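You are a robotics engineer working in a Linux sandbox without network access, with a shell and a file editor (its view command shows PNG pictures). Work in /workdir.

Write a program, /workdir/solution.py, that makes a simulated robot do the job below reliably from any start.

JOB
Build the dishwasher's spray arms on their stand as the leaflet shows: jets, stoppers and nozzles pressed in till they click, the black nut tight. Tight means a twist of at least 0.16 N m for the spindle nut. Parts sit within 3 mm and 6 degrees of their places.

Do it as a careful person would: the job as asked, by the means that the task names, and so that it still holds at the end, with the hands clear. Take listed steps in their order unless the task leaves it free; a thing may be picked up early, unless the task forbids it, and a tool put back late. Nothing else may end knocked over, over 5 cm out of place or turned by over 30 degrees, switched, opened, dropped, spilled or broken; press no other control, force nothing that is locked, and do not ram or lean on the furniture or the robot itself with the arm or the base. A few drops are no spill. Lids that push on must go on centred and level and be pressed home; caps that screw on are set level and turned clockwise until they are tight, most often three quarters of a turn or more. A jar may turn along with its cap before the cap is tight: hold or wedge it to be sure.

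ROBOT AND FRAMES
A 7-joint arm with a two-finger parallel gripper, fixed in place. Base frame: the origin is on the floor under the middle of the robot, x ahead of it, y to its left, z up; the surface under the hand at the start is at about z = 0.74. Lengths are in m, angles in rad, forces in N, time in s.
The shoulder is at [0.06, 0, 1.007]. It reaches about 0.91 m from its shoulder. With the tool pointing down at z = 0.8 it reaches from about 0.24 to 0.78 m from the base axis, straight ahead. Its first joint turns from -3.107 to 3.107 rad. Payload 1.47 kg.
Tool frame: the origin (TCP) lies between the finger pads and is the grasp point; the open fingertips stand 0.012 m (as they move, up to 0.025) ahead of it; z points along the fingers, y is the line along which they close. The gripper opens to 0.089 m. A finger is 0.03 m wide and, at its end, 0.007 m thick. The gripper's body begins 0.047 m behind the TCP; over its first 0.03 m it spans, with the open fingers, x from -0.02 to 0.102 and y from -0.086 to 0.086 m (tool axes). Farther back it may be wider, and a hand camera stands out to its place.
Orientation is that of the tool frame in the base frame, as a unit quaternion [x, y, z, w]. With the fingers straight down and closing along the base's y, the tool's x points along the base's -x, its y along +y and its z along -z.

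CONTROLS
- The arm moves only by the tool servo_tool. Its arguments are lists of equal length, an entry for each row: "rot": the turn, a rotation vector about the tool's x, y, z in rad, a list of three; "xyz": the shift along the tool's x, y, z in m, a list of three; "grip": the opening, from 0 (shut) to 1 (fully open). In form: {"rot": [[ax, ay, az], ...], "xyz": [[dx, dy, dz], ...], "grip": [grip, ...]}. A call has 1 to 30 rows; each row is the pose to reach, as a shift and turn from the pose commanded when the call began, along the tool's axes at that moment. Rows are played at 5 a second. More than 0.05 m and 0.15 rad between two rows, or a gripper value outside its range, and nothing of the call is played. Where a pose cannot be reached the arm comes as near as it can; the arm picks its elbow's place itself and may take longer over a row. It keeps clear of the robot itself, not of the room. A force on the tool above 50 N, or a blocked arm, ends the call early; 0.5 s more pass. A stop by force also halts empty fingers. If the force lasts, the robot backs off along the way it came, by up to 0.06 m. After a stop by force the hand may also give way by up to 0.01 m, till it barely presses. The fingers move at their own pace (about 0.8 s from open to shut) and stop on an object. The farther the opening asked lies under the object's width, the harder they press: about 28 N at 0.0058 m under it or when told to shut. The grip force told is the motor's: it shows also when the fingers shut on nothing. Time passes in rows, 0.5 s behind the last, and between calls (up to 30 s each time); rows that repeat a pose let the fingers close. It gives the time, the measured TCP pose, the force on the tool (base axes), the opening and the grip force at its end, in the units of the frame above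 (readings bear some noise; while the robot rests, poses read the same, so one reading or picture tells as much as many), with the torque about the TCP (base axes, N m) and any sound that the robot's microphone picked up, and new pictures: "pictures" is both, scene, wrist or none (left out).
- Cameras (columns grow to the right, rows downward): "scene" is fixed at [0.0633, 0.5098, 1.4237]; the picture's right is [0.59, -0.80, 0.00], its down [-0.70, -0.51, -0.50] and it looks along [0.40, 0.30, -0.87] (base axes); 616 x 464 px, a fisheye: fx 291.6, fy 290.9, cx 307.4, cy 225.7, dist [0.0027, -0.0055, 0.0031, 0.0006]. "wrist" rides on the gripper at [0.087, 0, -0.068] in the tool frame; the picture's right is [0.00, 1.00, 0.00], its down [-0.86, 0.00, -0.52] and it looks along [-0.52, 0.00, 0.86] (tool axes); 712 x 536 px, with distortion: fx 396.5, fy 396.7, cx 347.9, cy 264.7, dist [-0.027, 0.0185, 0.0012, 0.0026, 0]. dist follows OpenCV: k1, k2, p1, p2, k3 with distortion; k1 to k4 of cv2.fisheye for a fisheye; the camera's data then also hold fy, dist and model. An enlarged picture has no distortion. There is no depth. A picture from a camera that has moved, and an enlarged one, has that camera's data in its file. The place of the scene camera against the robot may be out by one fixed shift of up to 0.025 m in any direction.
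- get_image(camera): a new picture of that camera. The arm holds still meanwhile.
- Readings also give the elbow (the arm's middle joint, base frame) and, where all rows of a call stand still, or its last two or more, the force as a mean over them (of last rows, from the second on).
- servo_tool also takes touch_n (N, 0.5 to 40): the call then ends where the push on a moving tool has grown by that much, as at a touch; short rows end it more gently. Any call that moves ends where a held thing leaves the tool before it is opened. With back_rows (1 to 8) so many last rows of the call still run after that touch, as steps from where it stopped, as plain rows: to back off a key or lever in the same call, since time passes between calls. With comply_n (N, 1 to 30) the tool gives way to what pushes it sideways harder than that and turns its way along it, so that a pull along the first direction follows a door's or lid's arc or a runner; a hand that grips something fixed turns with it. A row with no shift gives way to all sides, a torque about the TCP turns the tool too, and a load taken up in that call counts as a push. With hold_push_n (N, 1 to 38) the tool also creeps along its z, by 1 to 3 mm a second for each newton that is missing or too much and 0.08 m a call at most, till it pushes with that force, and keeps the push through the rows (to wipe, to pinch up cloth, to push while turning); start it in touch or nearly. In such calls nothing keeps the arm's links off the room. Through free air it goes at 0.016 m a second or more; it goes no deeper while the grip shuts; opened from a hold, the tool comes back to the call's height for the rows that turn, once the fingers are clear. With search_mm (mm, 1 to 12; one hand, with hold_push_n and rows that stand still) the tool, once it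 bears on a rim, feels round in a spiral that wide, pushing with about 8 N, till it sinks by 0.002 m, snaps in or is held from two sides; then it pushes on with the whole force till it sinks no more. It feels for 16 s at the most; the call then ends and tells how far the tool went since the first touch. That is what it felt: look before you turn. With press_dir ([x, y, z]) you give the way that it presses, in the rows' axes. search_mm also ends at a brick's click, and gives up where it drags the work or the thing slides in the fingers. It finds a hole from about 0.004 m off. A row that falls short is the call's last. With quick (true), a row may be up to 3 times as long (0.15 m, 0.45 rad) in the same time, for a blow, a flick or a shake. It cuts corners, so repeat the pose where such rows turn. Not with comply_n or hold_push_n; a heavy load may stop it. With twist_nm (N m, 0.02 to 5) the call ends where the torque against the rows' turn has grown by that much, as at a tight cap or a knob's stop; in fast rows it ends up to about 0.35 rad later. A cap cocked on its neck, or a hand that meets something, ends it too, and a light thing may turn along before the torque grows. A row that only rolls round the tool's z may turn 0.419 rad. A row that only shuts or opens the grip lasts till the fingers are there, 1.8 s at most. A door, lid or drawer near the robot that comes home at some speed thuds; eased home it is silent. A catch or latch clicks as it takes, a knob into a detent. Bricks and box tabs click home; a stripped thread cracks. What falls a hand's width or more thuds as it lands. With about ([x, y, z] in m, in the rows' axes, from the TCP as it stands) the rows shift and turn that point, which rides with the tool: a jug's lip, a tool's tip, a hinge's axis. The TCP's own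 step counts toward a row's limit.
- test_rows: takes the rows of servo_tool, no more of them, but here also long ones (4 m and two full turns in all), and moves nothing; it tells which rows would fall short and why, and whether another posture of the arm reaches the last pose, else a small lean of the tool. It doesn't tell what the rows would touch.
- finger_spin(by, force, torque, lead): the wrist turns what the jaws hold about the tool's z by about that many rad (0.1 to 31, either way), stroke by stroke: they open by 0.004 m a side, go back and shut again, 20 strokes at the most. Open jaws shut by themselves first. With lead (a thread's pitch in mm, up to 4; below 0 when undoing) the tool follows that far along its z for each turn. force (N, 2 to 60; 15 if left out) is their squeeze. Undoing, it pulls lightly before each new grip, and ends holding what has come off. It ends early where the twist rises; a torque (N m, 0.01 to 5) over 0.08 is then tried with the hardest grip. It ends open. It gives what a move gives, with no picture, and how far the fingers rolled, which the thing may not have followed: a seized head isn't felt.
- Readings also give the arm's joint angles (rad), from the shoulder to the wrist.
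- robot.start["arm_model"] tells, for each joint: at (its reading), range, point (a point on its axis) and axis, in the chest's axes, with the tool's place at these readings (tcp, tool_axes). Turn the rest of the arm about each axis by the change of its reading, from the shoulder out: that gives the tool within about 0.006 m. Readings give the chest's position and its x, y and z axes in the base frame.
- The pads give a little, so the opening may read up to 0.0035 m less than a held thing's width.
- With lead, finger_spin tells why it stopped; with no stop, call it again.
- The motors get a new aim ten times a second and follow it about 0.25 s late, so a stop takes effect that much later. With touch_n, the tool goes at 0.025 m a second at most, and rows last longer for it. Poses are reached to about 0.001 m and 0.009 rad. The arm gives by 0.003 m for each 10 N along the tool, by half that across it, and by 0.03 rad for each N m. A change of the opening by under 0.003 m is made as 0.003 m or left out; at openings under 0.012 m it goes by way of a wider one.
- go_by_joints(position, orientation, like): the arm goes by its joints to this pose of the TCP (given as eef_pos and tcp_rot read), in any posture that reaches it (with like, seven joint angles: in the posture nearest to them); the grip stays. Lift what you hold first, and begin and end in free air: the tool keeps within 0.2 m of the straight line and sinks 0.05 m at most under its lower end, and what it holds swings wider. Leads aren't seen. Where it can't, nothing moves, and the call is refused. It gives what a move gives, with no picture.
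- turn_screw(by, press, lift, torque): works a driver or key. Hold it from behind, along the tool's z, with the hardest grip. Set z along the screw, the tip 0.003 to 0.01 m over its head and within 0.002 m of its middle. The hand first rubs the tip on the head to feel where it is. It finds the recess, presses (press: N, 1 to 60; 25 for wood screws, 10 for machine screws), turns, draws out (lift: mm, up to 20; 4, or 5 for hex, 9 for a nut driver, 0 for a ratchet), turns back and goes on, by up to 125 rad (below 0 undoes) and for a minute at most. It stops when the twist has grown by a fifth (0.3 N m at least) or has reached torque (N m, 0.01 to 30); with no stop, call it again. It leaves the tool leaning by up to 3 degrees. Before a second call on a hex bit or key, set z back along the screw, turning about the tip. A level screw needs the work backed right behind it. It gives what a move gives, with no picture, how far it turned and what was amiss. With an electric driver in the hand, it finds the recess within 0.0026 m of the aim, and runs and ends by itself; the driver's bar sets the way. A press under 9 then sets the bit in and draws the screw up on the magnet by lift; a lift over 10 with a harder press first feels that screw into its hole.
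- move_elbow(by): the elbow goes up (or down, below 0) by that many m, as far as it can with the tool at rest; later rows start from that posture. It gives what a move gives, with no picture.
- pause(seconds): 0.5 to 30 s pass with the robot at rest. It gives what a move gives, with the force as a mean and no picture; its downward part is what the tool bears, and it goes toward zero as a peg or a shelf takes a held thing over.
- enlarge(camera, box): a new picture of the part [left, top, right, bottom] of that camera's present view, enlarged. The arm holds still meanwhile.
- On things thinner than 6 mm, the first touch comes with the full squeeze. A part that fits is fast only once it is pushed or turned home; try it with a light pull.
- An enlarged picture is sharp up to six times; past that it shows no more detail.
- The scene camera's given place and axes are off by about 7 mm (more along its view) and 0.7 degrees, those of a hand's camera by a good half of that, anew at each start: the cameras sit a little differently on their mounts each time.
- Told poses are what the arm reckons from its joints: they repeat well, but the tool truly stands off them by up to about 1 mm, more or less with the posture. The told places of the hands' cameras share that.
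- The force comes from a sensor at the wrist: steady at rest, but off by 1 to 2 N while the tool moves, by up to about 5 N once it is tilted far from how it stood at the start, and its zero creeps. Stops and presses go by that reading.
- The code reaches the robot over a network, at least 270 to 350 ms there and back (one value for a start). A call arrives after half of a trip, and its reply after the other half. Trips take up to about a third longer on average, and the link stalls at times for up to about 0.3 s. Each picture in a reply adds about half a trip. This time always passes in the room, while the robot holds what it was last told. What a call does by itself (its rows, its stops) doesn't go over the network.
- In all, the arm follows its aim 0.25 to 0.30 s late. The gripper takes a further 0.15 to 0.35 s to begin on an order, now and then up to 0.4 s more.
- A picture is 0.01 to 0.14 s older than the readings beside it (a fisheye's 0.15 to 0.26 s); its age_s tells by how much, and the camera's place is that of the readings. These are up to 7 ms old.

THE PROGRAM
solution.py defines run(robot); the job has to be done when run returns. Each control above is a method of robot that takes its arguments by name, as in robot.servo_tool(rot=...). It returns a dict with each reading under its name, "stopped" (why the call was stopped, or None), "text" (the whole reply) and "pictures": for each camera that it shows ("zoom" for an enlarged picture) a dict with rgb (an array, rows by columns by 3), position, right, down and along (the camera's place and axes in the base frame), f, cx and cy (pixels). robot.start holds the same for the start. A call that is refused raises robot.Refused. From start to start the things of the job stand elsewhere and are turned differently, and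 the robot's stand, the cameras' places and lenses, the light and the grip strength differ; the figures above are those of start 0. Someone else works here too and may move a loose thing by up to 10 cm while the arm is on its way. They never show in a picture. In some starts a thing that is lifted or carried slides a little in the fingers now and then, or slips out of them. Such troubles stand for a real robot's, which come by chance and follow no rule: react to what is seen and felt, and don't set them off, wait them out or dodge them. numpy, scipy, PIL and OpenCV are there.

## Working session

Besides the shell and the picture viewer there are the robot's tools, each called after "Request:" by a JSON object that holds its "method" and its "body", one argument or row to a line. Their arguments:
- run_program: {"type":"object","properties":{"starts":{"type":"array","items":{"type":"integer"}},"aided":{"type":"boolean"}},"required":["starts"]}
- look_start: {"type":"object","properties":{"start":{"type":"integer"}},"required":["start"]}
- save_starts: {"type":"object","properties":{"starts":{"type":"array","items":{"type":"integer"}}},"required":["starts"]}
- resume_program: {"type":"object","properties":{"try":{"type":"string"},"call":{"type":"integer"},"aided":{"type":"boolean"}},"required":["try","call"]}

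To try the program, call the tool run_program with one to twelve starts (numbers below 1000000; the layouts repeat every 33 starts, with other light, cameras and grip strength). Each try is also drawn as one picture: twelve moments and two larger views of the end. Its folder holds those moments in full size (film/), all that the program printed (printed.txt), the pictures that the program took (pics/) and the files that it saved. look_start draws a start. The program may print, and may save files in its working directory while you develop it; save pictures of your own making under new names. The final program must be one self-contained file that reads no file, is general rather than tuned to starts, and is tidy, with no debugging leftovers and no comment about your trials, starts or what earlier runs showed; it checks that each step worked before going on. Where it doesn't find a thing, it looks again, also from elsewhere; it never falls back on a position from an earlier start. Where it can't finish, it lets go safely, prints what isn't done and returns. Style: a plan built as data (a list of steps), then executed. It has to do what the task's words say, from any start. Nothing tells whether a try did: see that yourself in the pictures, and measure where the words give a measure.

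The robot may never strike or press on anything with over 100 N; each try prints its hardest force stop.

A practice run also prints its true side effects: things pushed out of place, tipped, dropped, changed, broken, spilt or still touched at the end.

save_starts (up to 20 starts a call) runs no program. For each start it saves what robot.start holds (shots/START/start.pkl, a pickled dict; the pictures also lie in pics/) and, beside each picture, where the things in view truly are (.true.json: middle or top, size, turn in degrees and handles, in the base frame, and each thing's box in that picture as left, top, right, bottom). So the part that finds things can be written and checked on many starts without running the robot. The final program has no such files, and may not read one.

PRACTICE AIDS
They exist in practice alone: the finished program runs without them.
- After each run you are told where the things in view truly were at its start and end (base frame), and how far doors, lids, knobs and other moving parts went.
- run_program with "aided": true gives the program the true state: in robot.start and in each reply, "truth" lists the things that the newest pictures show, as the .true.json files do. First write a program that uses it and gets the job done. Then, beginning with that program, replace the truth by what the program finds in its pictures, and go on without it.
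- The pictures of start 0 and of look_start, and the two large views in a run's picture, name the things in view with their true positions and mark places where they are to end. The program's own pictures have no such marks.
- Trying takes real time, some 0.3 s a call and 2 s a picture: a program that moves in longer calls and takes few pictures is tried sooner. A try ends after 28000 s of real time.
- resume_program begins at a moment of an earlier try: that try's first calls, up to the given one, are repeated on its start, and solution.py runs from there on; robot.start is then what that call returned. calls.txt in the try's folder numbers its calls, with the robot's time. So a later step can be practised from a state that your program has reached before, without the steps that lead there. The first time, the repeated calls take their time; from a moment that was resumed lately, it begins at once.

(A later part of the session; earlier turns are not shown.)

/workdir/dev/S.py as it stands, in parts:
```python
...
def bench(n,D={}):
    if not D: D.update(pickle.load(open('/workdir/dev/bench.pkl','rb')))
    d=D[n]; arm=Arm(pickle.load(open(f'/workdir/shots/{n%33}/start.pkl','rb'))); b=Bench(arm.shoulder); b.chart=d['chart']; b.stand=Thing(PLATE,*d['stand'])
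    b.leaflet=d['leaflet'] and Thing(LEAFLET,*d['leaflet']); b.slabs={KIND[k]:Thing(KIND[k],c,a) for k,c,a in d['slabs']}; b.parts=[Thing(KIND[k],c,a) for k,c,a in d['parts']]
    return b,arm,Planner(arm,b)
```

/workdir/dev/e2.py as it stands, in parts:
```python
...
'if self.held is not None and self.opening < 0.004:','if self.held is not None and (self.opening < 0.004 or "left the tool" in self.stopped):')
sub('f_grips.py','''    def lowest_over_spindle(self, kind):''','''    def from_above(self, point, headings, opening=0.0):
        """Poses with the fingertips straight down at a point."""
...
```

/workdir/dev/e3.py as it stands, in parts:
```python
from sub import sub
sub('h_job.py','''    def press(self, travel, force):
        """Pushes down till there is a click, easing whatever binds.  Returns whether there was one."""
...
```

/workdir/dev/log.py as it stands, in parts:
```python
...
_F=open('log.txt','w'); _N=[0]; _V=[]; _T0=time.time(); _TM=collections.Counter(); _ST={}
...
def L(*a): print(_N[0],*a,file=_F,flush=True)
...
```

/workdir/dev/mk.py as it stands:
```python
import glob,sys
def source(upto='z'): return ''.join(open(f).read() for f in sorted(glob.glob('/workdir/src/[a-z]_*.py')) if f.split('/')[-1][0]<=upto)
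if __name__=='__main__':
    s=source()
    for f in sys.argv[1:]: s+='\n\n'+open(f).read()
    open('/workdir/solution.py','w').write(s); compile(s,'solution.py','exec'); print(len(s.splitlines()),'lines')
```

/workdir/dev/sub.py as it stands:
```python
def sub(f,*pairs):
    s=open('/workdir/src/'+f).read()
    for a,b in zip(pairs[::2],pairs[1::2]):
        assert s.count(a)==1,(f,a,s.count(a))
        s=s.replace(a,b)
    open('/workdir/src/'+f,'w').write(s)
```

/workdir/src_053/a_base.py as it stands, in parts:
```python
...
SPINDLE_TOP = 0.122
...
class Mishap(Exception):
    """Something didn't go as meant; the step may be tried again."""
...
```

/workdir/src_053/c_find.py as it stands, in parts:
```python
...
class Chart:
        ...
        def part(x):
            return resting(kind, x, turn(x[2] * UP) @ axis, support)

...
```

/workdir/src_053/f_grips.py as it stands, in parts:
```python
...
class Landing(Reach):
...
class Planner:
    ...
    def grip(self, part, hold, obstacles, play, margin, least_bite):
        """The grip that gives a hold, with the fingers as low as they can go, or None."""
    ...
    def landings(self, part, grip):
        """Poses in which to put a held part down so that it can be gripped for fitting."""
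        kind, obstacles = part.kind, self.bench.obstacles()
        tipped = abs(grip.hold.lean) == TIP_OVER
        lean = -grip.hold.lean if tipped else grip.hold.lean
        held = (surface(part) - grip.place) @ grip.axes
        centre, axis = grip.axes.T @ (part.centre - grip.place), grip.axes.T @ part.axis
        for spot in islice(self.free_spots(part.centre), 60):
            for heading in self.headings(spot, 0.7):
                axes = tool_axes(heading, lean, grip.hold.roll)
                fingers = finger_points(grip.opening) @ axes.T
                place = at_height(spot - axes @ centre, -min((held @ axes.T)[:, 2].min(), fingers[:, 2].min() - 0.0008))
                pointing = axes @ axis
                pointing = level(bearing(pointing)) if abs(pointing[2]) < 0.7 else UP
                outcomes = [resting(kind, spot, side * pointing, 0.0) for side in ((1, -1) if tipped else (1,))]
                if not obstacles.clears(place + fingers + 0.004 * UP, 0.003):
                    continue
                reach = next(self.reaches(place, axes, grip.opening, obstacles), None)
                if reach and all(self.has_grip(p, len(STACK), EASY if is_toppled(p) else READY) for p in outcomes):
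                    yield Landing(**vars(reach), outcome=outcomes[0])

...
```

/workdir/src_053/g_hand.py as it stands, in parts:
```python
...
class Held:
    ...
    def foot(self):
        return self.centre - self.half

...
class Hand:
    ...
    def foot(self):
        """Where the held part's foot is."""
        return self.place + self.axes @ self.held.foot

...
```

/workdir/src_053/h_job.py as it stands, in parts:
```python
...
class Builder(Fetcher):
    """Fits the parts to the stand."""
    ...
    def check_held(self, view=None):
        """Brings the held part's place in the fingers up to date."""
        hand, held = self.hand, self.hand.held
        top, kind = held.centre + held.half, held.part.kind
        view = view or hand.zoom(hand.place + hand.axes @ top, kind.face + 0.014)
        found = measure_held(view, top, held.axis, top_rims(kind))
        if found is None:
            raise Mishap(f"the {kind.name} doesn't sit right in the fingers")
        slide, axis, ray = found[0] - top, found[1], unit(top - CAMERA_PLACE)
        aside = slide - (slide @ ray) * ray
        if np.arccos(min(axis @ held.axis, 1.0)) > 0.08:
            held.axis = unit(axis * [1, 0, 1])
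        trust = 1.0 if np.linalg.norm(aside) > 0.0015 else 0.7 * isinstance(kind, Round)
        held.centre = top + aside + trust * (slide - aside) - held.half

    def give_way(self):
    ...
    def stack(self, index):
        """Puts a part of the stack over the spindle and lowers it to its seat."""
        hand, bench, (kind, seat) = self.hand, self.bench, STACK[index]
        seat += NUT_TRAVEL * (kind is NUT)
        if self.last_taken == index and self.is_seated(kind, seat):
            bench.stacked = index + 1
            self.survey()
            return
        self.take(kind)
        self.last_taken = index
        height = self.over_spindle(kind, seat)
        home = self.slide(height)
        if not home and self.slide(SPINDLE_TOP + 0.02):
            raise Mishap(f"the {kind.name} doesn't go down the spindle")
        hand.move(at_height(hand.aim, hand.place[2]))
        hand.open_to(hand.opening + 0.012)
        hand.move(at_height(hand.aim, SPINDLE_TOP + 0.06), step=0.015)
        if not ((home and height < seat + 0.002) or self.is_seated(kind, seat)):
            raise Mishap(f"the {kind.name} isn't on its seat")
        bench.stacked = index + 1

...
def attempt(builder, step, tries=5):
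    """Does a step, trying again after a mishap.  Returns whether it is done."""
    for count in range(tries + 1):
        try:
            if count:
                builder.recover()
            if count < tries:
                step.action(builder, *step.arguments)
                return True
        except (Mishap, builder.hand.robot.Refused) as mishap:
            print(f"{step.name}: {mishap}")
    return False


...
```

```bash
cd /workdir/dev; cat > e1.py <<'EOF'
from sub import sub
sub('h_job.py',
'''        trust = 1.0 if np.linalg.norm(aside) > 0.0015 else 0.7 * isinstance(kind, Round)
        held.centre = top + aside + trust * (slide - aside) - held.half
''',
'''        if isinstance(kind, Slab):      # its rim is too small to tell the distance, but an arm only sags
            slide = slide - slide[0] / ray[0] * ray
        elif np.linalg.norm(aside) < 0.0015:
            slide = aside + 0.7 * (slide - aside)
        held.centre = top + slide - held.half
''',
'''        if not home and self.slide(SPINDLE_TOP + 0.02):
''',
'''        nearly = hand.foot[2] < min(height + 0.01, SPINDLE_TOP - 0.012)
        if not (home or nearly) and self.slide(SPINDLE_TOP + 0.02):
''')
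sub('f_grips.py',
'''        """Poses in which to put a held part down so that it can be gripped for fitting."""
        kind, obstacles = part.kind, self.bench.obstacles()
''',
'''        """Poses in which to put a held part down so that it can be gripped for fitting."""
        kind, obstacles = part.kind, self.bench.obstacles()
        if isinstance(kind, Slab):      # an arm goes back where it lay
            yield Landing(grip.place, grip.axes, grip.posture, part)
            return
''')
EOF
python3 e1.py; cat x8.py; cat xr.py; sed -n 1,201p ../src/e_arm.py
```

```text
# forced troubles at the spindle; pegs are skipped
_os=Builder.over_spindle; _seen=set()
def _o(s,kind,seat):
    z=_os(s,kind,seat); h=s.hand; key=(kind.name,seat); mode=int(abs(s.bench.stand.centre[0]*1e5)+abs(h.force[0]*1000))%2 if not hasattr(s,'mode') else s.mode
    s.mode=mode=_MODE(s)
    if key in _seen: return z
    _seen.add(key)
    if mode==0:
        L('FORCE release'); h.shift(-0.010*UP if kind is not NUT else -0.008*UP,step=0.004); h.open_to(h.opening+0.012); raise Mishap('forced')
    if isinstance(kind,Slab):
        a={1:0.045,2:-0.045,3:0.07}[mode]; L('FORCE cock',a); f=h.aim+h.aim_axes@h.held.centre; A=h.aim_axes@turn([0,a,0]); h.move(f-A@h.held.centre,A); h.tare()
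    return z
Builder.over_spindle=_o
def _MODE(s):
    c=s.bench.stand.centre
    return 0 if c[1]<0.1 else 1 if c[0]>0.44 else 2 if c[0]>0.36 else 3
_mp=make_plan
def make_plan(): return [s for s in _mp() if 'press a' not in s.name]
def run(robot):
    robot=_R(robot)
    try:
        b,name=restore(robot,_TAG,_CALL)
        plan=make_plan(); k=[s.name for s in plan].index(name)
        if name=='put the bearing ring on the spindle' and b.bench.stacked>1: k=max(i for i,s in enumerate(plan) if s.name==name)
        if name=='clear the stand': k=[i for i,s in enumerate(plan) if s.name==name][{0:0,1:1,3:2}[b.bench.stacked]]
        for step in plan[k:k+_COUNT]:
            if not attempt(b,step): print('FAILED',step.name); break
    except Exception: traceback.print_exc(); traceback.print_exc(file=_F)
    o=_B.hand.optics; pickle.dump((_V,o.mount,o.table_tint),open('views.pkl','wb'))


# ---------------------------------------------------------------------------------------------
# The arm: its shape, its postures and its ways
# ---------------------------------------------------------------------------------------------

MAST = np.array([-0.11, 0.17])  # where the robot's own mast stands


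def box_points(x, y, z, step):
    points = grid(span(*x, step), span(*y, step), span(*z, step))
    low, high = points.min(0), points.max(0)
    return points[((points == low) | (points == high))[:, [0, 2]].any(1)]


def mirrored(points):
    return np.r_[points, points * [1, -1, 1]]


@lru_cache(maxsize=None)
def finger_points(opening):
    """Points on the fingers, in the tool's frame."""
    tip, y, half = fingertip(opening), opening / 2, PAD_HALF_WIDTH + 0.001
    arc = span(0, np.pi / 2, 0.4)
    edge = np.r_[grid(span(0, half - PAD_CORNER, 0.003), [tip]),
                 np.c_[half - PAD_CORNER * (1 - np.sin(arc)), tip - PAD_CORNER * (1 - np.cos(arc))],
                 grid([half], span(tip - 0.045, tip - PAD_CORNER, 0.005))]
    edge = np.r_[edge, edge * [-1, 1]]
    plates = [np.insert(edge, 1, y + depth, axis=1) for depth in (0.0, 0.0037, 0.0073)]
    rib = box_points((-0.009, 0.009), (y + 0.011, y + 0.0145), (tip - 0.045, tip - 0.012), 0.006)
    joint = box_points((-0.018, 0.018), (y, y + 0.018), (tip - 0.06, tip - 0.042), 0.009)
    return mirrored(np.concatenate(plates + [rib, joint]))


@lru_cache(maxsize=None)
def closing_points(opening, width):
    """Points on the open fingers, and on their pads once they have shut on something."""
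    shut = finger_points(width)
    return np.r_[finger_points(opening), shut[np.abs(shut[:, 1]) < width / 2 + 0.001]]


@lru_cache(maxsize=None)
def body_points(opening):
    """Points on the rest of the hand and on its camera, in the tool's frame."""
    tip, y = fingertip(opening), opening / 2
    links = np.r_[box_points((-0.012, 0.012), (y, y + 0.03), (tip - 0.075, tip - 0.056), 0.012),
                  box_points((-0.008, 0.008), (0.05, 0.058 + 0.32 * opening), (-0.1, tip - 0.068), 0.012)]
    return np.r_[mirrored(links),
                 box_points((-0.021, 0.027), (-0.053, 0.053), (-0.077, -0.046), 0.012),
                 box_points((-0.027, 0.027), (-0.053, 0.053), (-0.15, -0.077), 0.012),
                 box_points((-0.057, -0.033), (-0.03, 0.03), (-0.135, -0.087), 0.012),
                 box_points((0.075, 0.112), (-0.016, 0.016), (-0.1, -0.058), 0.016),
                 box_points((-0.05, 0.05), (-0.04, 0.04), (-0.25, -0.15), 0.025)]


def hand_points(opening):
    opening = round(opening, 3)
    return np.r_[finger_points(opening)[::5], body_points(opening)]


def off_mast(points, gap):
    return np.linalg.norm(points[:, :2] - MAST, axis=1).min() > gap


class Arm:
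    """The arm's kinematics, from the model that the robot tells."""

    def __init__(self, start):
        model, chest = start["arm_model"], np.array(start["chest axes"]).T
        origin = np.array(start["chest position"]) - TABLE_HEIGHT * UP
        self.zero, self.limits = np.array(model["at"]), np.array(model["range"])
        self.points = np.array(model["point"]) @ chest.T + origin
        self.axes = np.array([unit(chest @ axis) for axis in model["axis"]])
        self.cross = np.array([np.cross(np.eye(3), axis) for axis in self.axes])
        self.cross2 = self.cross @ self.cross
        self.tcp = chest @ model["tcp"] + origin
        self.tool = Rotation.from_matrix(chest @ np.array(model["tool_axes"]).T).as_matrix()
        self.shoulder = self.points[0]

    def pose(self, q):
        """The TCP, the tool's axes, and each joint's place and axis."""
        change = (q - self.zero)[:, None, None]
        turns = np.eye(3) + np.sin(change) * self.cross + (1 - np.cos(change)) * self.cross2
        axes, shift = np.eye(3), np.zeros(3)
        joints, spins = np.empty((7, 3)), np.empty((7, 3))
        for i in range(7):
            joints[i], spins[i] = axes @ self.points[i] + shift, axes @ self.axes[i]
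            axes = axes @ turns[i]
            shift = joints[i] - axes @ self.points[i]
        return axes @ self.tcp + shift, axes @ self.tool, joints, spins

    def solve(self, place, axes, seed, margin=0.1):
        """Joint angles for a pose, reached from the seed with the elbow kept as it is, or None."""
        q = np.array(seed, float)
        for count in range(50):
            tcp, tool, joints, spins = self.pose(q)
            error = np.append(place - tcp, 0.3 * cv2.Rodrigues(axes @ tool.T)[0])
            (a, b, c), (x, y, z) = spins.T, (tcp - joints).T
            jacobian = np.array([b * z - c * y, c * x - a * z, a * y - b * x, 0.3 * a, 0.3 * b, 0.3 * c])
            inverse = jacobian.T @ np.linalg.inv(jacobian @ jacobian.T + 1e-4 * np.eye(6))
            pull = (seed[2] - q[2]) * np.eye(7)[2] * (count < 35)
            step = pull + inverse @ (error - jacobian @ pull)
            size = np.abs(step).max()
            q = np.clip(q + step * min(1.0, 0.4 / max(size, 1e-9)),
                        self.limits[:, 0] + margin, self.limits[:, 1] - margin)
            if size < 2e-3:
                break
        return q if np.linalg.norm(error) < 1e-3 else None

    def postures(self, place, axes):
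        """The postures in which the arm reaches a pose with some reach to spare."""
        wrist = place - 0.247 * axes[:, 2] - self.shoulder
        if np.linalg.norm(wrist) > 0.72:
            return
        azimuth = bearing(wrist)
        roll = wrap(azimuth - bearing(np.cross(UP, axes[:, 1])))
        if axes[2, 2] < -0.55:
            swivel = np.clip(2.5 * (azimuth - 1.55), 0.0, 0.8)      # takes the elbow away from the mast
            seeds = [(azimuth - 0.8 * swivel, pitch, swivel, elbow, 0, bend, roll)
                     for pitch, elbow, bend in ((0.0, 1.7, 1.2), (0.0, 2.5, 0.2), (-0.4, 2.7, -0.3))]
        else:
            side = np.sign(roll)
            seeds = [(azimuth - 0.8 * side * swivel, 0.5, side * swivel, 2.3, -side * 1.7, 1.2, side * 2.6)
                     for swivel in (0.0, 0.6)]
        found = []
        for seed in seeds:
            q = self.solve(place, axes, seed)
            if q is None or any(np.abs(q - other).max() < 0.3 for other in found):
                continue
            found.append(q)
            if self.follows(q, place + 0.012 * level(azimuth), axes) is not None:
                yield q

    def follows(self, q, place, axes):
        """The posture at a pose nearby, if the arm gets there without much ado."""
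        near = self.solve(place, axes, q, 0.05)
        return near if near is not None and np.abs(near - q).max() < 0.5 else None

    def links_clear(self, q, obstacles, margin=0.022):
        tcp, tool, joints, _ = self.pose(q)
        flange = tcp - 0.247 * tool[:, 2]
        line = np.r_[np.linspace(joints[3], joints[5], 8), np.linspace(joints[5], flange, 3)]
        hand = np.linspace(flange, tcp, 4)
        return (obstacles.clears(line, 0.07) and self.off_own_body(hand, joints)
                and off_mast(np.linspace(self.shoulder, joints[3], 6), 0.115 + margin)
                and off_mast(np.r_[line, hand], 0.085 + margin))

    def off_own_body(self, points, joints):
        body = np.r_[np.linspace(self.shoulder - 0.3 * UP, self.shoulder, 5),
                     np.linspace(self.shoulder, joints[3], 5)]
        return np.linalg.norm(points[:, None] - body, axis=2).min() > 0.14

    def clear(self, q, points, obstacles, margin):
        tcp, tool = self.pose(q)[:2]
        return obstacles.clears(tcp + points @ tool.T, margin) and self.links_clear(q, obstacles, margin)

    def moved(self, q, place):
        """The posture with the tool at another place, turned as it is, or None."""
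        return self.solve(place, self.pose(q)[1], q, 0.04)

    def raised(self, q, lift):
        return self.moved(q, self.pose(q)[0] + lift * UP)

    def plain_routes(self, start, goal):
        """Lists of postures to go by between two: none, or higher ones."""
        yield []
        for lift in (0.05, 0.1, 0.18):
            ends = [self.raised(start, lift), self.raised(goal, lift)]
            middle = self.raised((start + goal) / 2, lift)
            yield from ([middle], ends[:1], ends[1:], ends, [ends[0], middle, ends[1]])

    def random_routes(self, start, goal):
        chance = np.random.default_rng(1)
        for _ in range(150):
            middle = (start + goal) / 2 + chance.normal(0, [0.3, 0.3, 0.1, 0.4, 0.5, 0.5, 0.5])
            middle = np.clip(middle, self.limits[:, 0] + 0.1, self.limits[:, 1] - 0.1)
            yield [middle] if chance.random() < 0.5 else [self.raised(start, 0.08), middle, self.raised(goal, 0.08)]

    def ways(self, start, goal, points, obstacles, preferred=()):
        """Lists of postures that lead to the goal, clear of the obstacles."""
        margin = next((m for m in (0.03, 0.02, 0.012, 0.006) if
                       all(self.clear(q, points, obstacles, m + 0.002) for q in (start, goal))), 0.003)

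        def free(a, b):
            count = 2 + int(np.abs(b - a).max() / 0.03)
            shares = np.random.default_rng(0).permutation(np.linspace(0, 1, count)[1:-1])
            return all(self.clear(a + share * (b - a), points, obstacles, margin) for share in shares)

        for route in chain(preferred, self.plain_routes(start, goal), self.random_routes(start, goal)):
            way = [start, *route, goal]
            if all(q is not None for q in route) and all(free(a, b) for a, b in zip(way, way[1:])):
                yield [q for a, b in zip(way, way[1:]) for q in self.legs(a, b)]

    def legs(self, a, b):
        """A move by the joints, cut into legs on which the tool keeps near a straight line."""
        track = np.array([self.pose(a + share * (b - a))[0] for share in np.linspace(0, 1, 7)])
        bulge = np.linalg.norm(track - np.linspace(track[0], track[-1], 7), axis=1).max()
        sag = min(track[0, 2], track[-1, 2]) - track[:, 2].min()
        if bulge < 0.1 and sag < 0.025 and np.abs(b - a).max() < 1.7:
            return [b]
        return self.legs(a, (a + b) / 2) + self.legs((a + b) / 2, b)
```

```bash
cd /workdir/dev; cat > e2.py <<'EOF'
from sub import sub
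sub('h_job.py',
'''        except (Mishap, builder.hand.robot.Refused) as mishap:
            print(f"{step.name}: {mishap}")
''',
'''        except Exception as trouble:    # a mishap, a refused call, or a measurement that fails
            print(f"{step.name}: {trouble}")
''')
EOF
python3 e2.py
cat >> log.py <<'EOF'
def _guard(f):
    def g(*a,**k):
        try: return f(*a,**k)
        except Mishap: raise
        except Exception: L('BUG'); traceback.print_exc(file=_F); _F.flush(); raise
    return g
for _n in ('find_stand','clear_stand','stack','fit_peg','tighten_nut','square_rinse_arm','recover','let_go'): setattr(Builder,_n,_guard(getattr(Builder,_n)))
EOF
cat > x9.py <<'EOF'
# forced troubles at the spindle; pegs are skipped
_os=Builder.over_spindle; _seen=collections.Counter()
def _o(s,kind,seat):
    z=_os(s,kind,seat); h=s.hand; key=(kind.name,seat); _seen[key]+=1
    if _seen[key]==1: L('FORCE mishap'); raise Mishap('forced')
    if _seen[key]==2 and isinstance(kind,Slab): L('FORCE sag'); h.held.centre=h.held.centre-[0,0,0.006]
    return z
Builder.over_spindle=_o
_mp=make_plan
def make_plan(): return [s for s in _mp() if 'press a' not in s.name]
EOF
python3 mk.py log.py x9.py; cat sm.py
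```

```text
2396 lines
import sys,glob,re
for tag in sys.argv[1:]:
  for d in sorted(glob.glob(f'/workdir/runs/{tag}*')):
    try: T=open(d+'/log.txt').read().splitlines()
    except FileNotFoundError: print(d,open(d+'/printed.txt').read()[-600:]); continue
    out=[]; step=''; F=[]; last=0; low=[]
    for l in T:
        w=l.split()
        if ' STEP ' in l: step=' '.join(w[2:-1]).replace('press a ','').replace('into the ','').replace(' on the spindle','')
        m=re.search(r'F \[([^\]]*)\]',l)
        if m: last=float(m.group(1).split()[2])
        if 'snap' in l: F.append(round(last))
        if ' lower ' in l or 'nutrise' in l: low.append(w[-1])
        if any(k in l for k in ('MISHAP','thud','crack','limit','Error')) or (' depth' in l and float(w[-1])<5): out.append(f'  {" ".join(w)[:70]} [{step}]')
    print(d.split('/')[-1],' '.join(T[-1].split()[:3]),'snaps',len(F),'low',' '.join(low),'puts',sum(' put ' in l and 'STEP' not in l for l in T),'top',sum('TOPPRESS' in l for l in T),'ref',sum('REFUSED' in l for l in T)); print('\n'.join(out[:8])) if out else 0
```

Request:
{"method": "run_program", "body": {
  "starts": [119,34,43,57]
}}

```text
start 119: the program ran to its end; ended at 1050 s after 492 calls; force stops 0; side effects: none; picture: runs/054_start119/film.png
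truly, at the start (base frame, m): bearing ring middle [0.737, 0.302, 0.744], turned -86.0 degrees; wash arm middle [0.413, 0.421, 0.749], turned 127.0 degrees; spacer middle [0.475, -0.005, 0.753], turned -138.0 degrees; rinse arm middle [0.267, 0.228, 0.748], turned -26.0 degrees; bearing ring middle [0.598, 0.194, 0.744], turned -97.0 degrees; wash jet middle [0.276, 0.709, 0.749], turned 8.0 degrees; wash jet middle [0.122, 0.408, 0.749], turned -146.0 degrees; wash jet middle [0.11, 0.718, 0.748], turned 35.0 degrees; wash jet middle [0.062, 0.617, 0.748], turned -85.0 degrees; wash jet middle [0.035, 0.434, 0.748], turned -67.0 degrees; wash jet middle [0.295, 0.32, 0.748], turned -73.0 degrees; flush stopper middle [-0.001, 0.503, 0.748], turned -8.0 degrees; flush stopper middle [0.164, 0.384, 0.748], turned -87.0 degrees; rinse nozzle middle [0.634, 0.053, 0.747], turned 153.0 degrees; rinse nozzle middle [0.434, 0.127, 0.747], turned -110.0 degrees; rinse nozzle middle [0.81, 0.244, 0.747], turned -35.0 degrees
truly, at the end (base frame, m): bearing ring middle [0.346, 0.346, 0.843], turned 4.0 degrees; wash arm middle [0.346, 0.346, 0.788], turned 135.0 degrees; spacer middle [0.346, 0.346, 0.81], turned -85.0 degrees; rinse arm middle [0.346, 0.347, 0.831], turned -135.0 degrees; wash jet middle [0.276, 0.709, 0.749], turned 8.0 degrees; wash jet middle [0.122, 0.408, 0.749], turned -146.0 degrees; wash jet middle [0.11, 0.718, 0.748], turned 35.0 degrees; wash jet middle [0.062, 0.617, 0.748], turned -85.0 degrees; wash jet middle [0.035, 0.434, 0.748], turned -67.0 degrees; wash jet middle [0.295, 0.32, 0.748], turned -73.0 degrees; flush stopper middle [-0.001, 0.503, 0.748], turned -8.0 degrees; flush stopper middle [0.164, 0.384, 0.748], turned -87.0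 degrees; rinse nozzle middle [0.634, 0.053, 0.747], turned 153.0 degrees; rinse nozzle middle [0.434, 0.127, 0.747], turned -110.0 degrees; rinse nozzle middle [0.81, 0.244, 0.747], turned -35.0 degrees; rinse nozzle middle [0.563, 0.242, 0.747], turned 25.0 degrees
put the bearing ring on the spindle: forced
put the wash arm on the spindle: forced
put the spacer on the spindle: forced
put the rinse arm on the spindle: forced
put the bearing ring on the spindle: forced
put the bearing ring on the spindle: the part slipped out of the fingers
put the spindle nut on the spindle: forced
The spray arms are built.

start 34: the program ran to its end; ended at 1105 s after 515 calls; force stops 0; side effects: none; picture: runs/054_start34/film.png
truly, at the start (base frame, m): bearing ring middle [0.459, -0.397, 0.744], turned 88.0 degrees; wash arm middle [0.702, 0.05, 0.749], turned -86.0 degrees; spacer middle [0.642, -0.271, 0.753], turned 99.0 degrees; rinse arm middle [0.478, 0.034, 0.748], turned -88.0 degrees; bearing ring middle [0.527, -0.16, 0.744], turned 145.0 degrees; wash jet middle [0.53, 0.043, 0.748], turned 160.0 degrees; wash jet middle [0.618, 0.068, 0.756], turned -38.0 degrees; wash jet middle [0.532, 0.216, 0.748], turned 49.0 degrees; wash jet middle [0.837, 0.24, 0.748], turned -29.0 degrees; wash jet middle [0.558, 0.406, 0.748], turned 13.0 degrees; wash jet middle [0.813, 0.311, 0.748], turned -32.0 degrees; flush stopper middle [0.646, 0.395, 0.748], turned 162.0 degrees; flush stopper middle [0.443, 0.375, 0.748], turned 3.0 degrees; rinse nozzle middle [0.622, -0.004, 0.755], turned -47.0 degrees; rinse nozzle middle [0.538, -0.227, 0.747], turned -158.0 degrees; rinse nozzle middle [0.668, -0.386, 0.747], turned -38.0 degrees
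truly, at the end (base frame, m): bearing ring middle [0.59, -0.001, 0.843], turned 135.0 degrees; wash arm middle [0.59, 0.0, 0.788], turned -90.0 degrees; spacer middle [0.59, -0.001, 0.81], turned 124.0 degrees; rinse arm middle [0.59, 0.0, 0.831], turned 180.0 degrees; wash jet middle [0.53, 0.043, 0.748], turned 160.0 degrees; wash jet middle [0.679, -0.204, 0.748], turned -108.0 degrees; wash jet middle [0.532, 0.216, 0.748], turned 49.0 degrees; wash jet middle [0.837, 0.24, 0.748], turned -29.0 degrees; wash jet middle [0.813, 0.311, 0.748], turned -32.0 degrees; flush stopper middle [0.443, 0.375, 0.748], turned 3.0 degrees; rinse nozzle middle [0.659, -0.079, 0.747], turned -24.0 degrees; rinse nozzle middle [0.538, -0.227, 0.747], turned -158.0 degrees; rinse nozzle middle [0.668, -0.386, 0.747], turned -38.0 degrees; rinse nozzle middle [0.447, -0.16, 0.747], turned 151.0 degrees; spindle nut middle [0.59, 0.0, 0.859], turned -171.0 degrees; nozzle board middle [0.535, -0.3, 0.747], turned -90.0 degrees
clear the stand: the fingers missed the nozzle
put the bearing ring on the spindle: forced
put the wash arm on the spindle: forced
put the spacer on the spindle: forced
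put the rinse arm on the spindle: forced
put the bearing ring on the spindle: forced
put the spindle nut on the spindle: forced
The spray arms are built.

start 43: the program ran to its end; ended at 1248 s after 585 calls; force stops 0; side effects: none; picture: runs/054_start43/film.png
truly, at the start (base frame, m): bearing ring middle [0.703, -0.153, 0.744], turned -133.0 degrees; wash arm middle [0.554, 0.313, 0.749], turned -46.0 degrees; spacer middle [0.766, 0.007, 0.753], turned -151.0 degrees; rinse arm middle [0.415, 0.126, 0.748], turned -50.0 degrees; bearing ring middle [0.835, 0.008, 0.744], turned -45.0 degrees; wash jet middle [0.302, 0.446, 0.758], turned 62.0 degrees; wash jet middle [0.5, 0.194, 0.756], turned 172.0 degrees; wash jet middle [0.44, 0.519, 0.748], turned -109.0 degrees; wash jet middle [0.418, 0.567, 0.748], turned -121.0 degrees; wash jet middle [0.258, 0.589, 0.748], turned 66.0 degrees; wash jet middle [0.412, 0.305, 0.756], turned -57.0 degrees; flush stopper middle [0.138, 0.352, 0.748], turned -23.0 degrees; flush stopper middle [0.386, 0.204, 0.749], turned 23.0 degrees; rinse nozzle middle [0.769, 0.095, 0.747], turned 58.0 degrees; rinse nozzle middle [0.842, 0.124, 0.747], turned 160.0 degrees; rinse nozzle middle [0.846, 0.233, 0.747], turned 85.0 degrees
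truly, at the end (base frame, m): bearing ring middle [0.452, 0.24, 0.843], turned -100.0 degrees; wash arm middle [0.452, 0.24, 0.788], turned 135.0 degrees; spacer middle [0.452, 0.24, 0.81], turned -120.0 degrees; rinse arm middle [0.452, 0.24, 0.831], turned -135.0 degrees; wash jet middle [0.302, 0.446, 0.758], turned 62.0 degrees; wash jet middle [0.681, 0.103, 0.749], turned 99.0 degrees; wash jet middle [0.44, 0.519, 0.748], turned -109.0 degrees; wash jet middle [0.418, 0.567, 0.748], turned -121.0 degrees; wash jet middle [0.286, 0.28, 0.748], turned 2.0 degrees; flush stopper middle [0.138, 0.352, 0.748], turned -23.0 degrees; flush stopper middle [0.386, 0.204, 0.749], turned 23.0 degrees; rinse nozzle middle [0.769, 0.095, 0.747], turned 58.0 degrees; rinse nozzle middle [0.842, 0.124, 0.747], turned 160.0 degrees; rinse nozzle middle [0.846, 0.233, 0.747], turned 85.0 degrees; spindle nut middle [0.453, 0.241, 0.859], turned -156.0 degrees; jet board middle [0.266, 0.445, 0.747], turned -44.0 degrees
put the bearing ring on the spindle: forced
put the bearing ring on the spindle: the part slipped out of the fingers
put the wash arm on the spindle: forced
put the spacer on the spindle: forced
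put the rinse arm on the spindle: forced
put the bearing ring on the spindle: forced
put the spindle nut on the spindle: forced
The spray arms are built.

start 57: the program ran to its end; ended at 1108 s after 512 calls; force stops 0; side effects: none; picture: runs/054_start57/film.png
truly, at the start (base frame, m): bearing ring middle [0.715, 0.328, 0.744], turned -168.0 degrees; wash arm middle [0.521, 0.562, 0.749], turned -51.0 degrees; spacer middle [0.55, 0.414, 0.753], turned -104.0 degrees; rinse arm middle [0.419, 0.294, 0.748], turned 133.0 degrees; bearing ring middle [0.579, 0.159, 0.744], turned -101.0 degrees; wash jet middle [0.443, 0.391, 0.756], turned -100.0 degrees; wash jet middle [0.432, 0.19, 0.748], turned -44.0 degrees; wash jet middle [0.372, 0.247, 0.749], turned -126.0 degrees; wash jet middle [0.397, 0.565, 0.748], turned -81.0 degrees; wash jet middle [0.267, 0.392, 0.748], turned -114.0 degrees; wash jet middle [0.222, 0.407, 0.748], turned 4.0 degrees; flush stopper middle [0.442, 0.512, 0.748], turned 134.0 degrees; flush stopper middle [0.102, 0.509, 0.748], turned 164.0 degrees; rinse nozzle middle [0.881, 0.224, 0.747], turned 74.0 degrees; rinse nozzle middle [0.506, 0.144, 0.747], turned 64.0 degrees; rinse nozzle middle [0.73, -0.016, 0.747], turned -58.0 degrees
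truly, at the end (base frame, m): bearing ring middle [0.488, 0.346, 0.843], turned -155.0 degrees; wash arm middle [0.488, 0.346, 0.788], turned -45.0 degrees; spacer middle [0.488, 0.346, 0.81], turned -103.0 degrees; rinse arm middle [0.488, 0.346, 0.831], turned 45.0 degrees; wash jet middle [0.501, 0.471, 0.748], turned -4.0 degrees; wash jet middle [0.432, 0.19, 0.748], turned -44.0 degrees; wash jet middle [0.372, 0.247, 0.749], turned -126.0 degrees; wash jet middle [0.397, 0.565, 0.748], turned -81.0 degrees; wash jet middle [0.267, 0.392, 0.748], turned -114.0 degrees; wash jet middle [0.222, 0.407, 0.748], turned 4.0 degrees; flush stopper middle [0.442, 0.512, 0.748], turned 134.0 degrees; flush stopper middle [0.102, 0.509, 0.748], turned 164.0 degrees; rinse nozzle middle [0.751, 0.147, 0.747], turned -45.0 degrees; rinse nozzle middle [0.881, 0.224, 0.747], turned 74.0 degrees; rinse nozzle middle [0.506, 0.144, 0.747], turned 64.0 degrees; spindle nut middle [0.488, 0.347, 0.859], turned 119.0 degrees
put the bearing ring on the spindle: forced
put the wash arm on the spindle: forced
put the spacer on the spindle: forced
put the rinse arm on the spindle: the part slipped out of the fingers
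put the rinse arm on the spindle: forced
put the bearing ring on the spindle: forced
put the spindle nut on the spindle: forced
The spray arms are built.
```

```bash
cd /workdir/dev; python3 sm.py 054 | grep -v forced; grep -c BUG ../runs/054*/log.txt; awk '/STEP put the rinse/{f=1} /STEP put the bearing/{f=0} f' ../runs/054_start57/log.txt | grep -v ' mv ' | cut -c1-150 | head -40
```

```text
054_start119 492 END 634s snaps 0 low -1.8 -3.9 6.1 -0.1 -3.8 -0.6 -3.7 6.0 0.2 -4.2 0.5 -4.3 0.4 8.5 0.8 puts 7 top 0 ref 0
  366 servo_tool thud stopped in row 9: the held thing left the tool; th [put the bearing ring]
  366 MISHAP the part slipped out of the fingers [499. 332.4 155.7] [put the bearing ring]
054_start34 515 END 629s snaps 0 low -1.3 -4.3 5.4 -0.9 -3.4 0.1 -3.5 4.7 -1.0 -3.6 0.3 -4.2 0.3 7.7 0.4 puts 8 top 0 ref 0
  63 MISHAP the fingers missed the nozzle [636.8 3.5 34.8] [clear the stand]
054_start43 585 END 740s snaps 0 low -1.8 -3.6 6.0 -0.6 -3.7 -0.1 -4.0 6.0 -0.6 -4.7 0.2 -3.5 -0.1 7.9 0.5 puts 9 top 0 ref 0
  139 MISHAP the part slipped out of the fingers [710.7 -78.1 89.4] [put the bearing ring]
054_start57 512 END 651s snaps 0 low -1.8 -4.0 5.2 -0.5 -4.1 -0.2 -3.2 4.9 -0.6 -4.2 0.6 -3.7 0.3 8.0 0.5 puts 8 top 0 ref 0
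  262 MISHAP the part slipped out of the fingers [396.8 317.9 49.6] [put the rinse arm]
../runs/054_start119/log.txt:0
../runs/054_start34/log.txt:0
../runs/054_start43/log.txt:0
../runs/054_start57/log.txt:0
252 STEP put the rinse arm on the spindle 293s
258   rim 6.6 [417.6 295.5  16. ] [ 2.6 -3.   0. ]
258   refit rinse arm [417.6 295.5   8. ] [ 2.6 -3.   0. ] 0.0 []
259  grip rinse arm [420.2 292.5   8. ] [-0.68  0.73  0.  ] rank 0 lean 0.0 roll 0.0 shift -0.035 op 0.03 w 20.0
262    servo_tool None stopped in row 1: the held thing left the tool; the commanded pose is 
262 MISHAP the part slipped out of the fingers [396.8 317.9  49.6]
274  survey ['jet board', 'rinse arm', 'nozzle board'] True 0 {'jet': 6, 'stopper': 2, 'nozzle': 4, 'spacer': 0, 'bearing ring': 1, 'spindle nut': 1}
280   rim 6.6 [418.9 293.   16. ] [ 1.2 -0.   0. ]
280   refit rinse arm [418.9 293.    8. ] [ 1.2 -0.   0. ] 0.0 []
281  grip rinse arm [420.1 292.9   8. ] [-0.68  0.74  0.  ] rank 0 lean 0.0 roll 0.0 shift -0.035 op 0.03 w 20.0
289   held 6.6 [-35.    0.   10.6] [-3.   0.2  3. ] [-0.008  0.003 -0.   ]
291 FORCE mishap
291 MISHAP forced [512.8 370.2 156.2]
300  put rinse arm [420.1 292.9   8. ]
311  survey ['jet board', 'rinse arm', 'nozzle board'] True 0 {'jet': 6, 'stopper': 2, 'nozzle': 4, 'spacer': 0, 'bearing ring': 1, 'spindle nut': 1}
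315   nutrise -3.2
315   SEATED False
322   rim 6.6 [419.4 293.1  16. ] [1.4 0.2 0. ]
322   refit rinse arm [419.4 293.1   8. ] [1.4 0.2 0. ] 0.0 []
323  grip rinse arm [420.7 293.3   8. ] [-0.67  0.74  0.  ] rank 0 lean 0.0 roll 0.0 shift -0.035 op 0.03 w 20.0
331   held 6.6 [-35.    0.   10.6] [-2.9  0.2  3.1] [-0.01   0.004  0.   ]
333 FORCE sag
336   GIVEWAY True
339   GIVEWAY False
339   lower False 4.9
346   nutrise -0.6
346   SEATED True
```

```bash
cd /workdir/dev; python3 mk.py log.py; rm -rf ../src_055; cp -r ../src ../src_055; df -h /workdir | tail -1
```

```text
2384 lines
/dev/vda        252G  9.8G   72G  12% /
```

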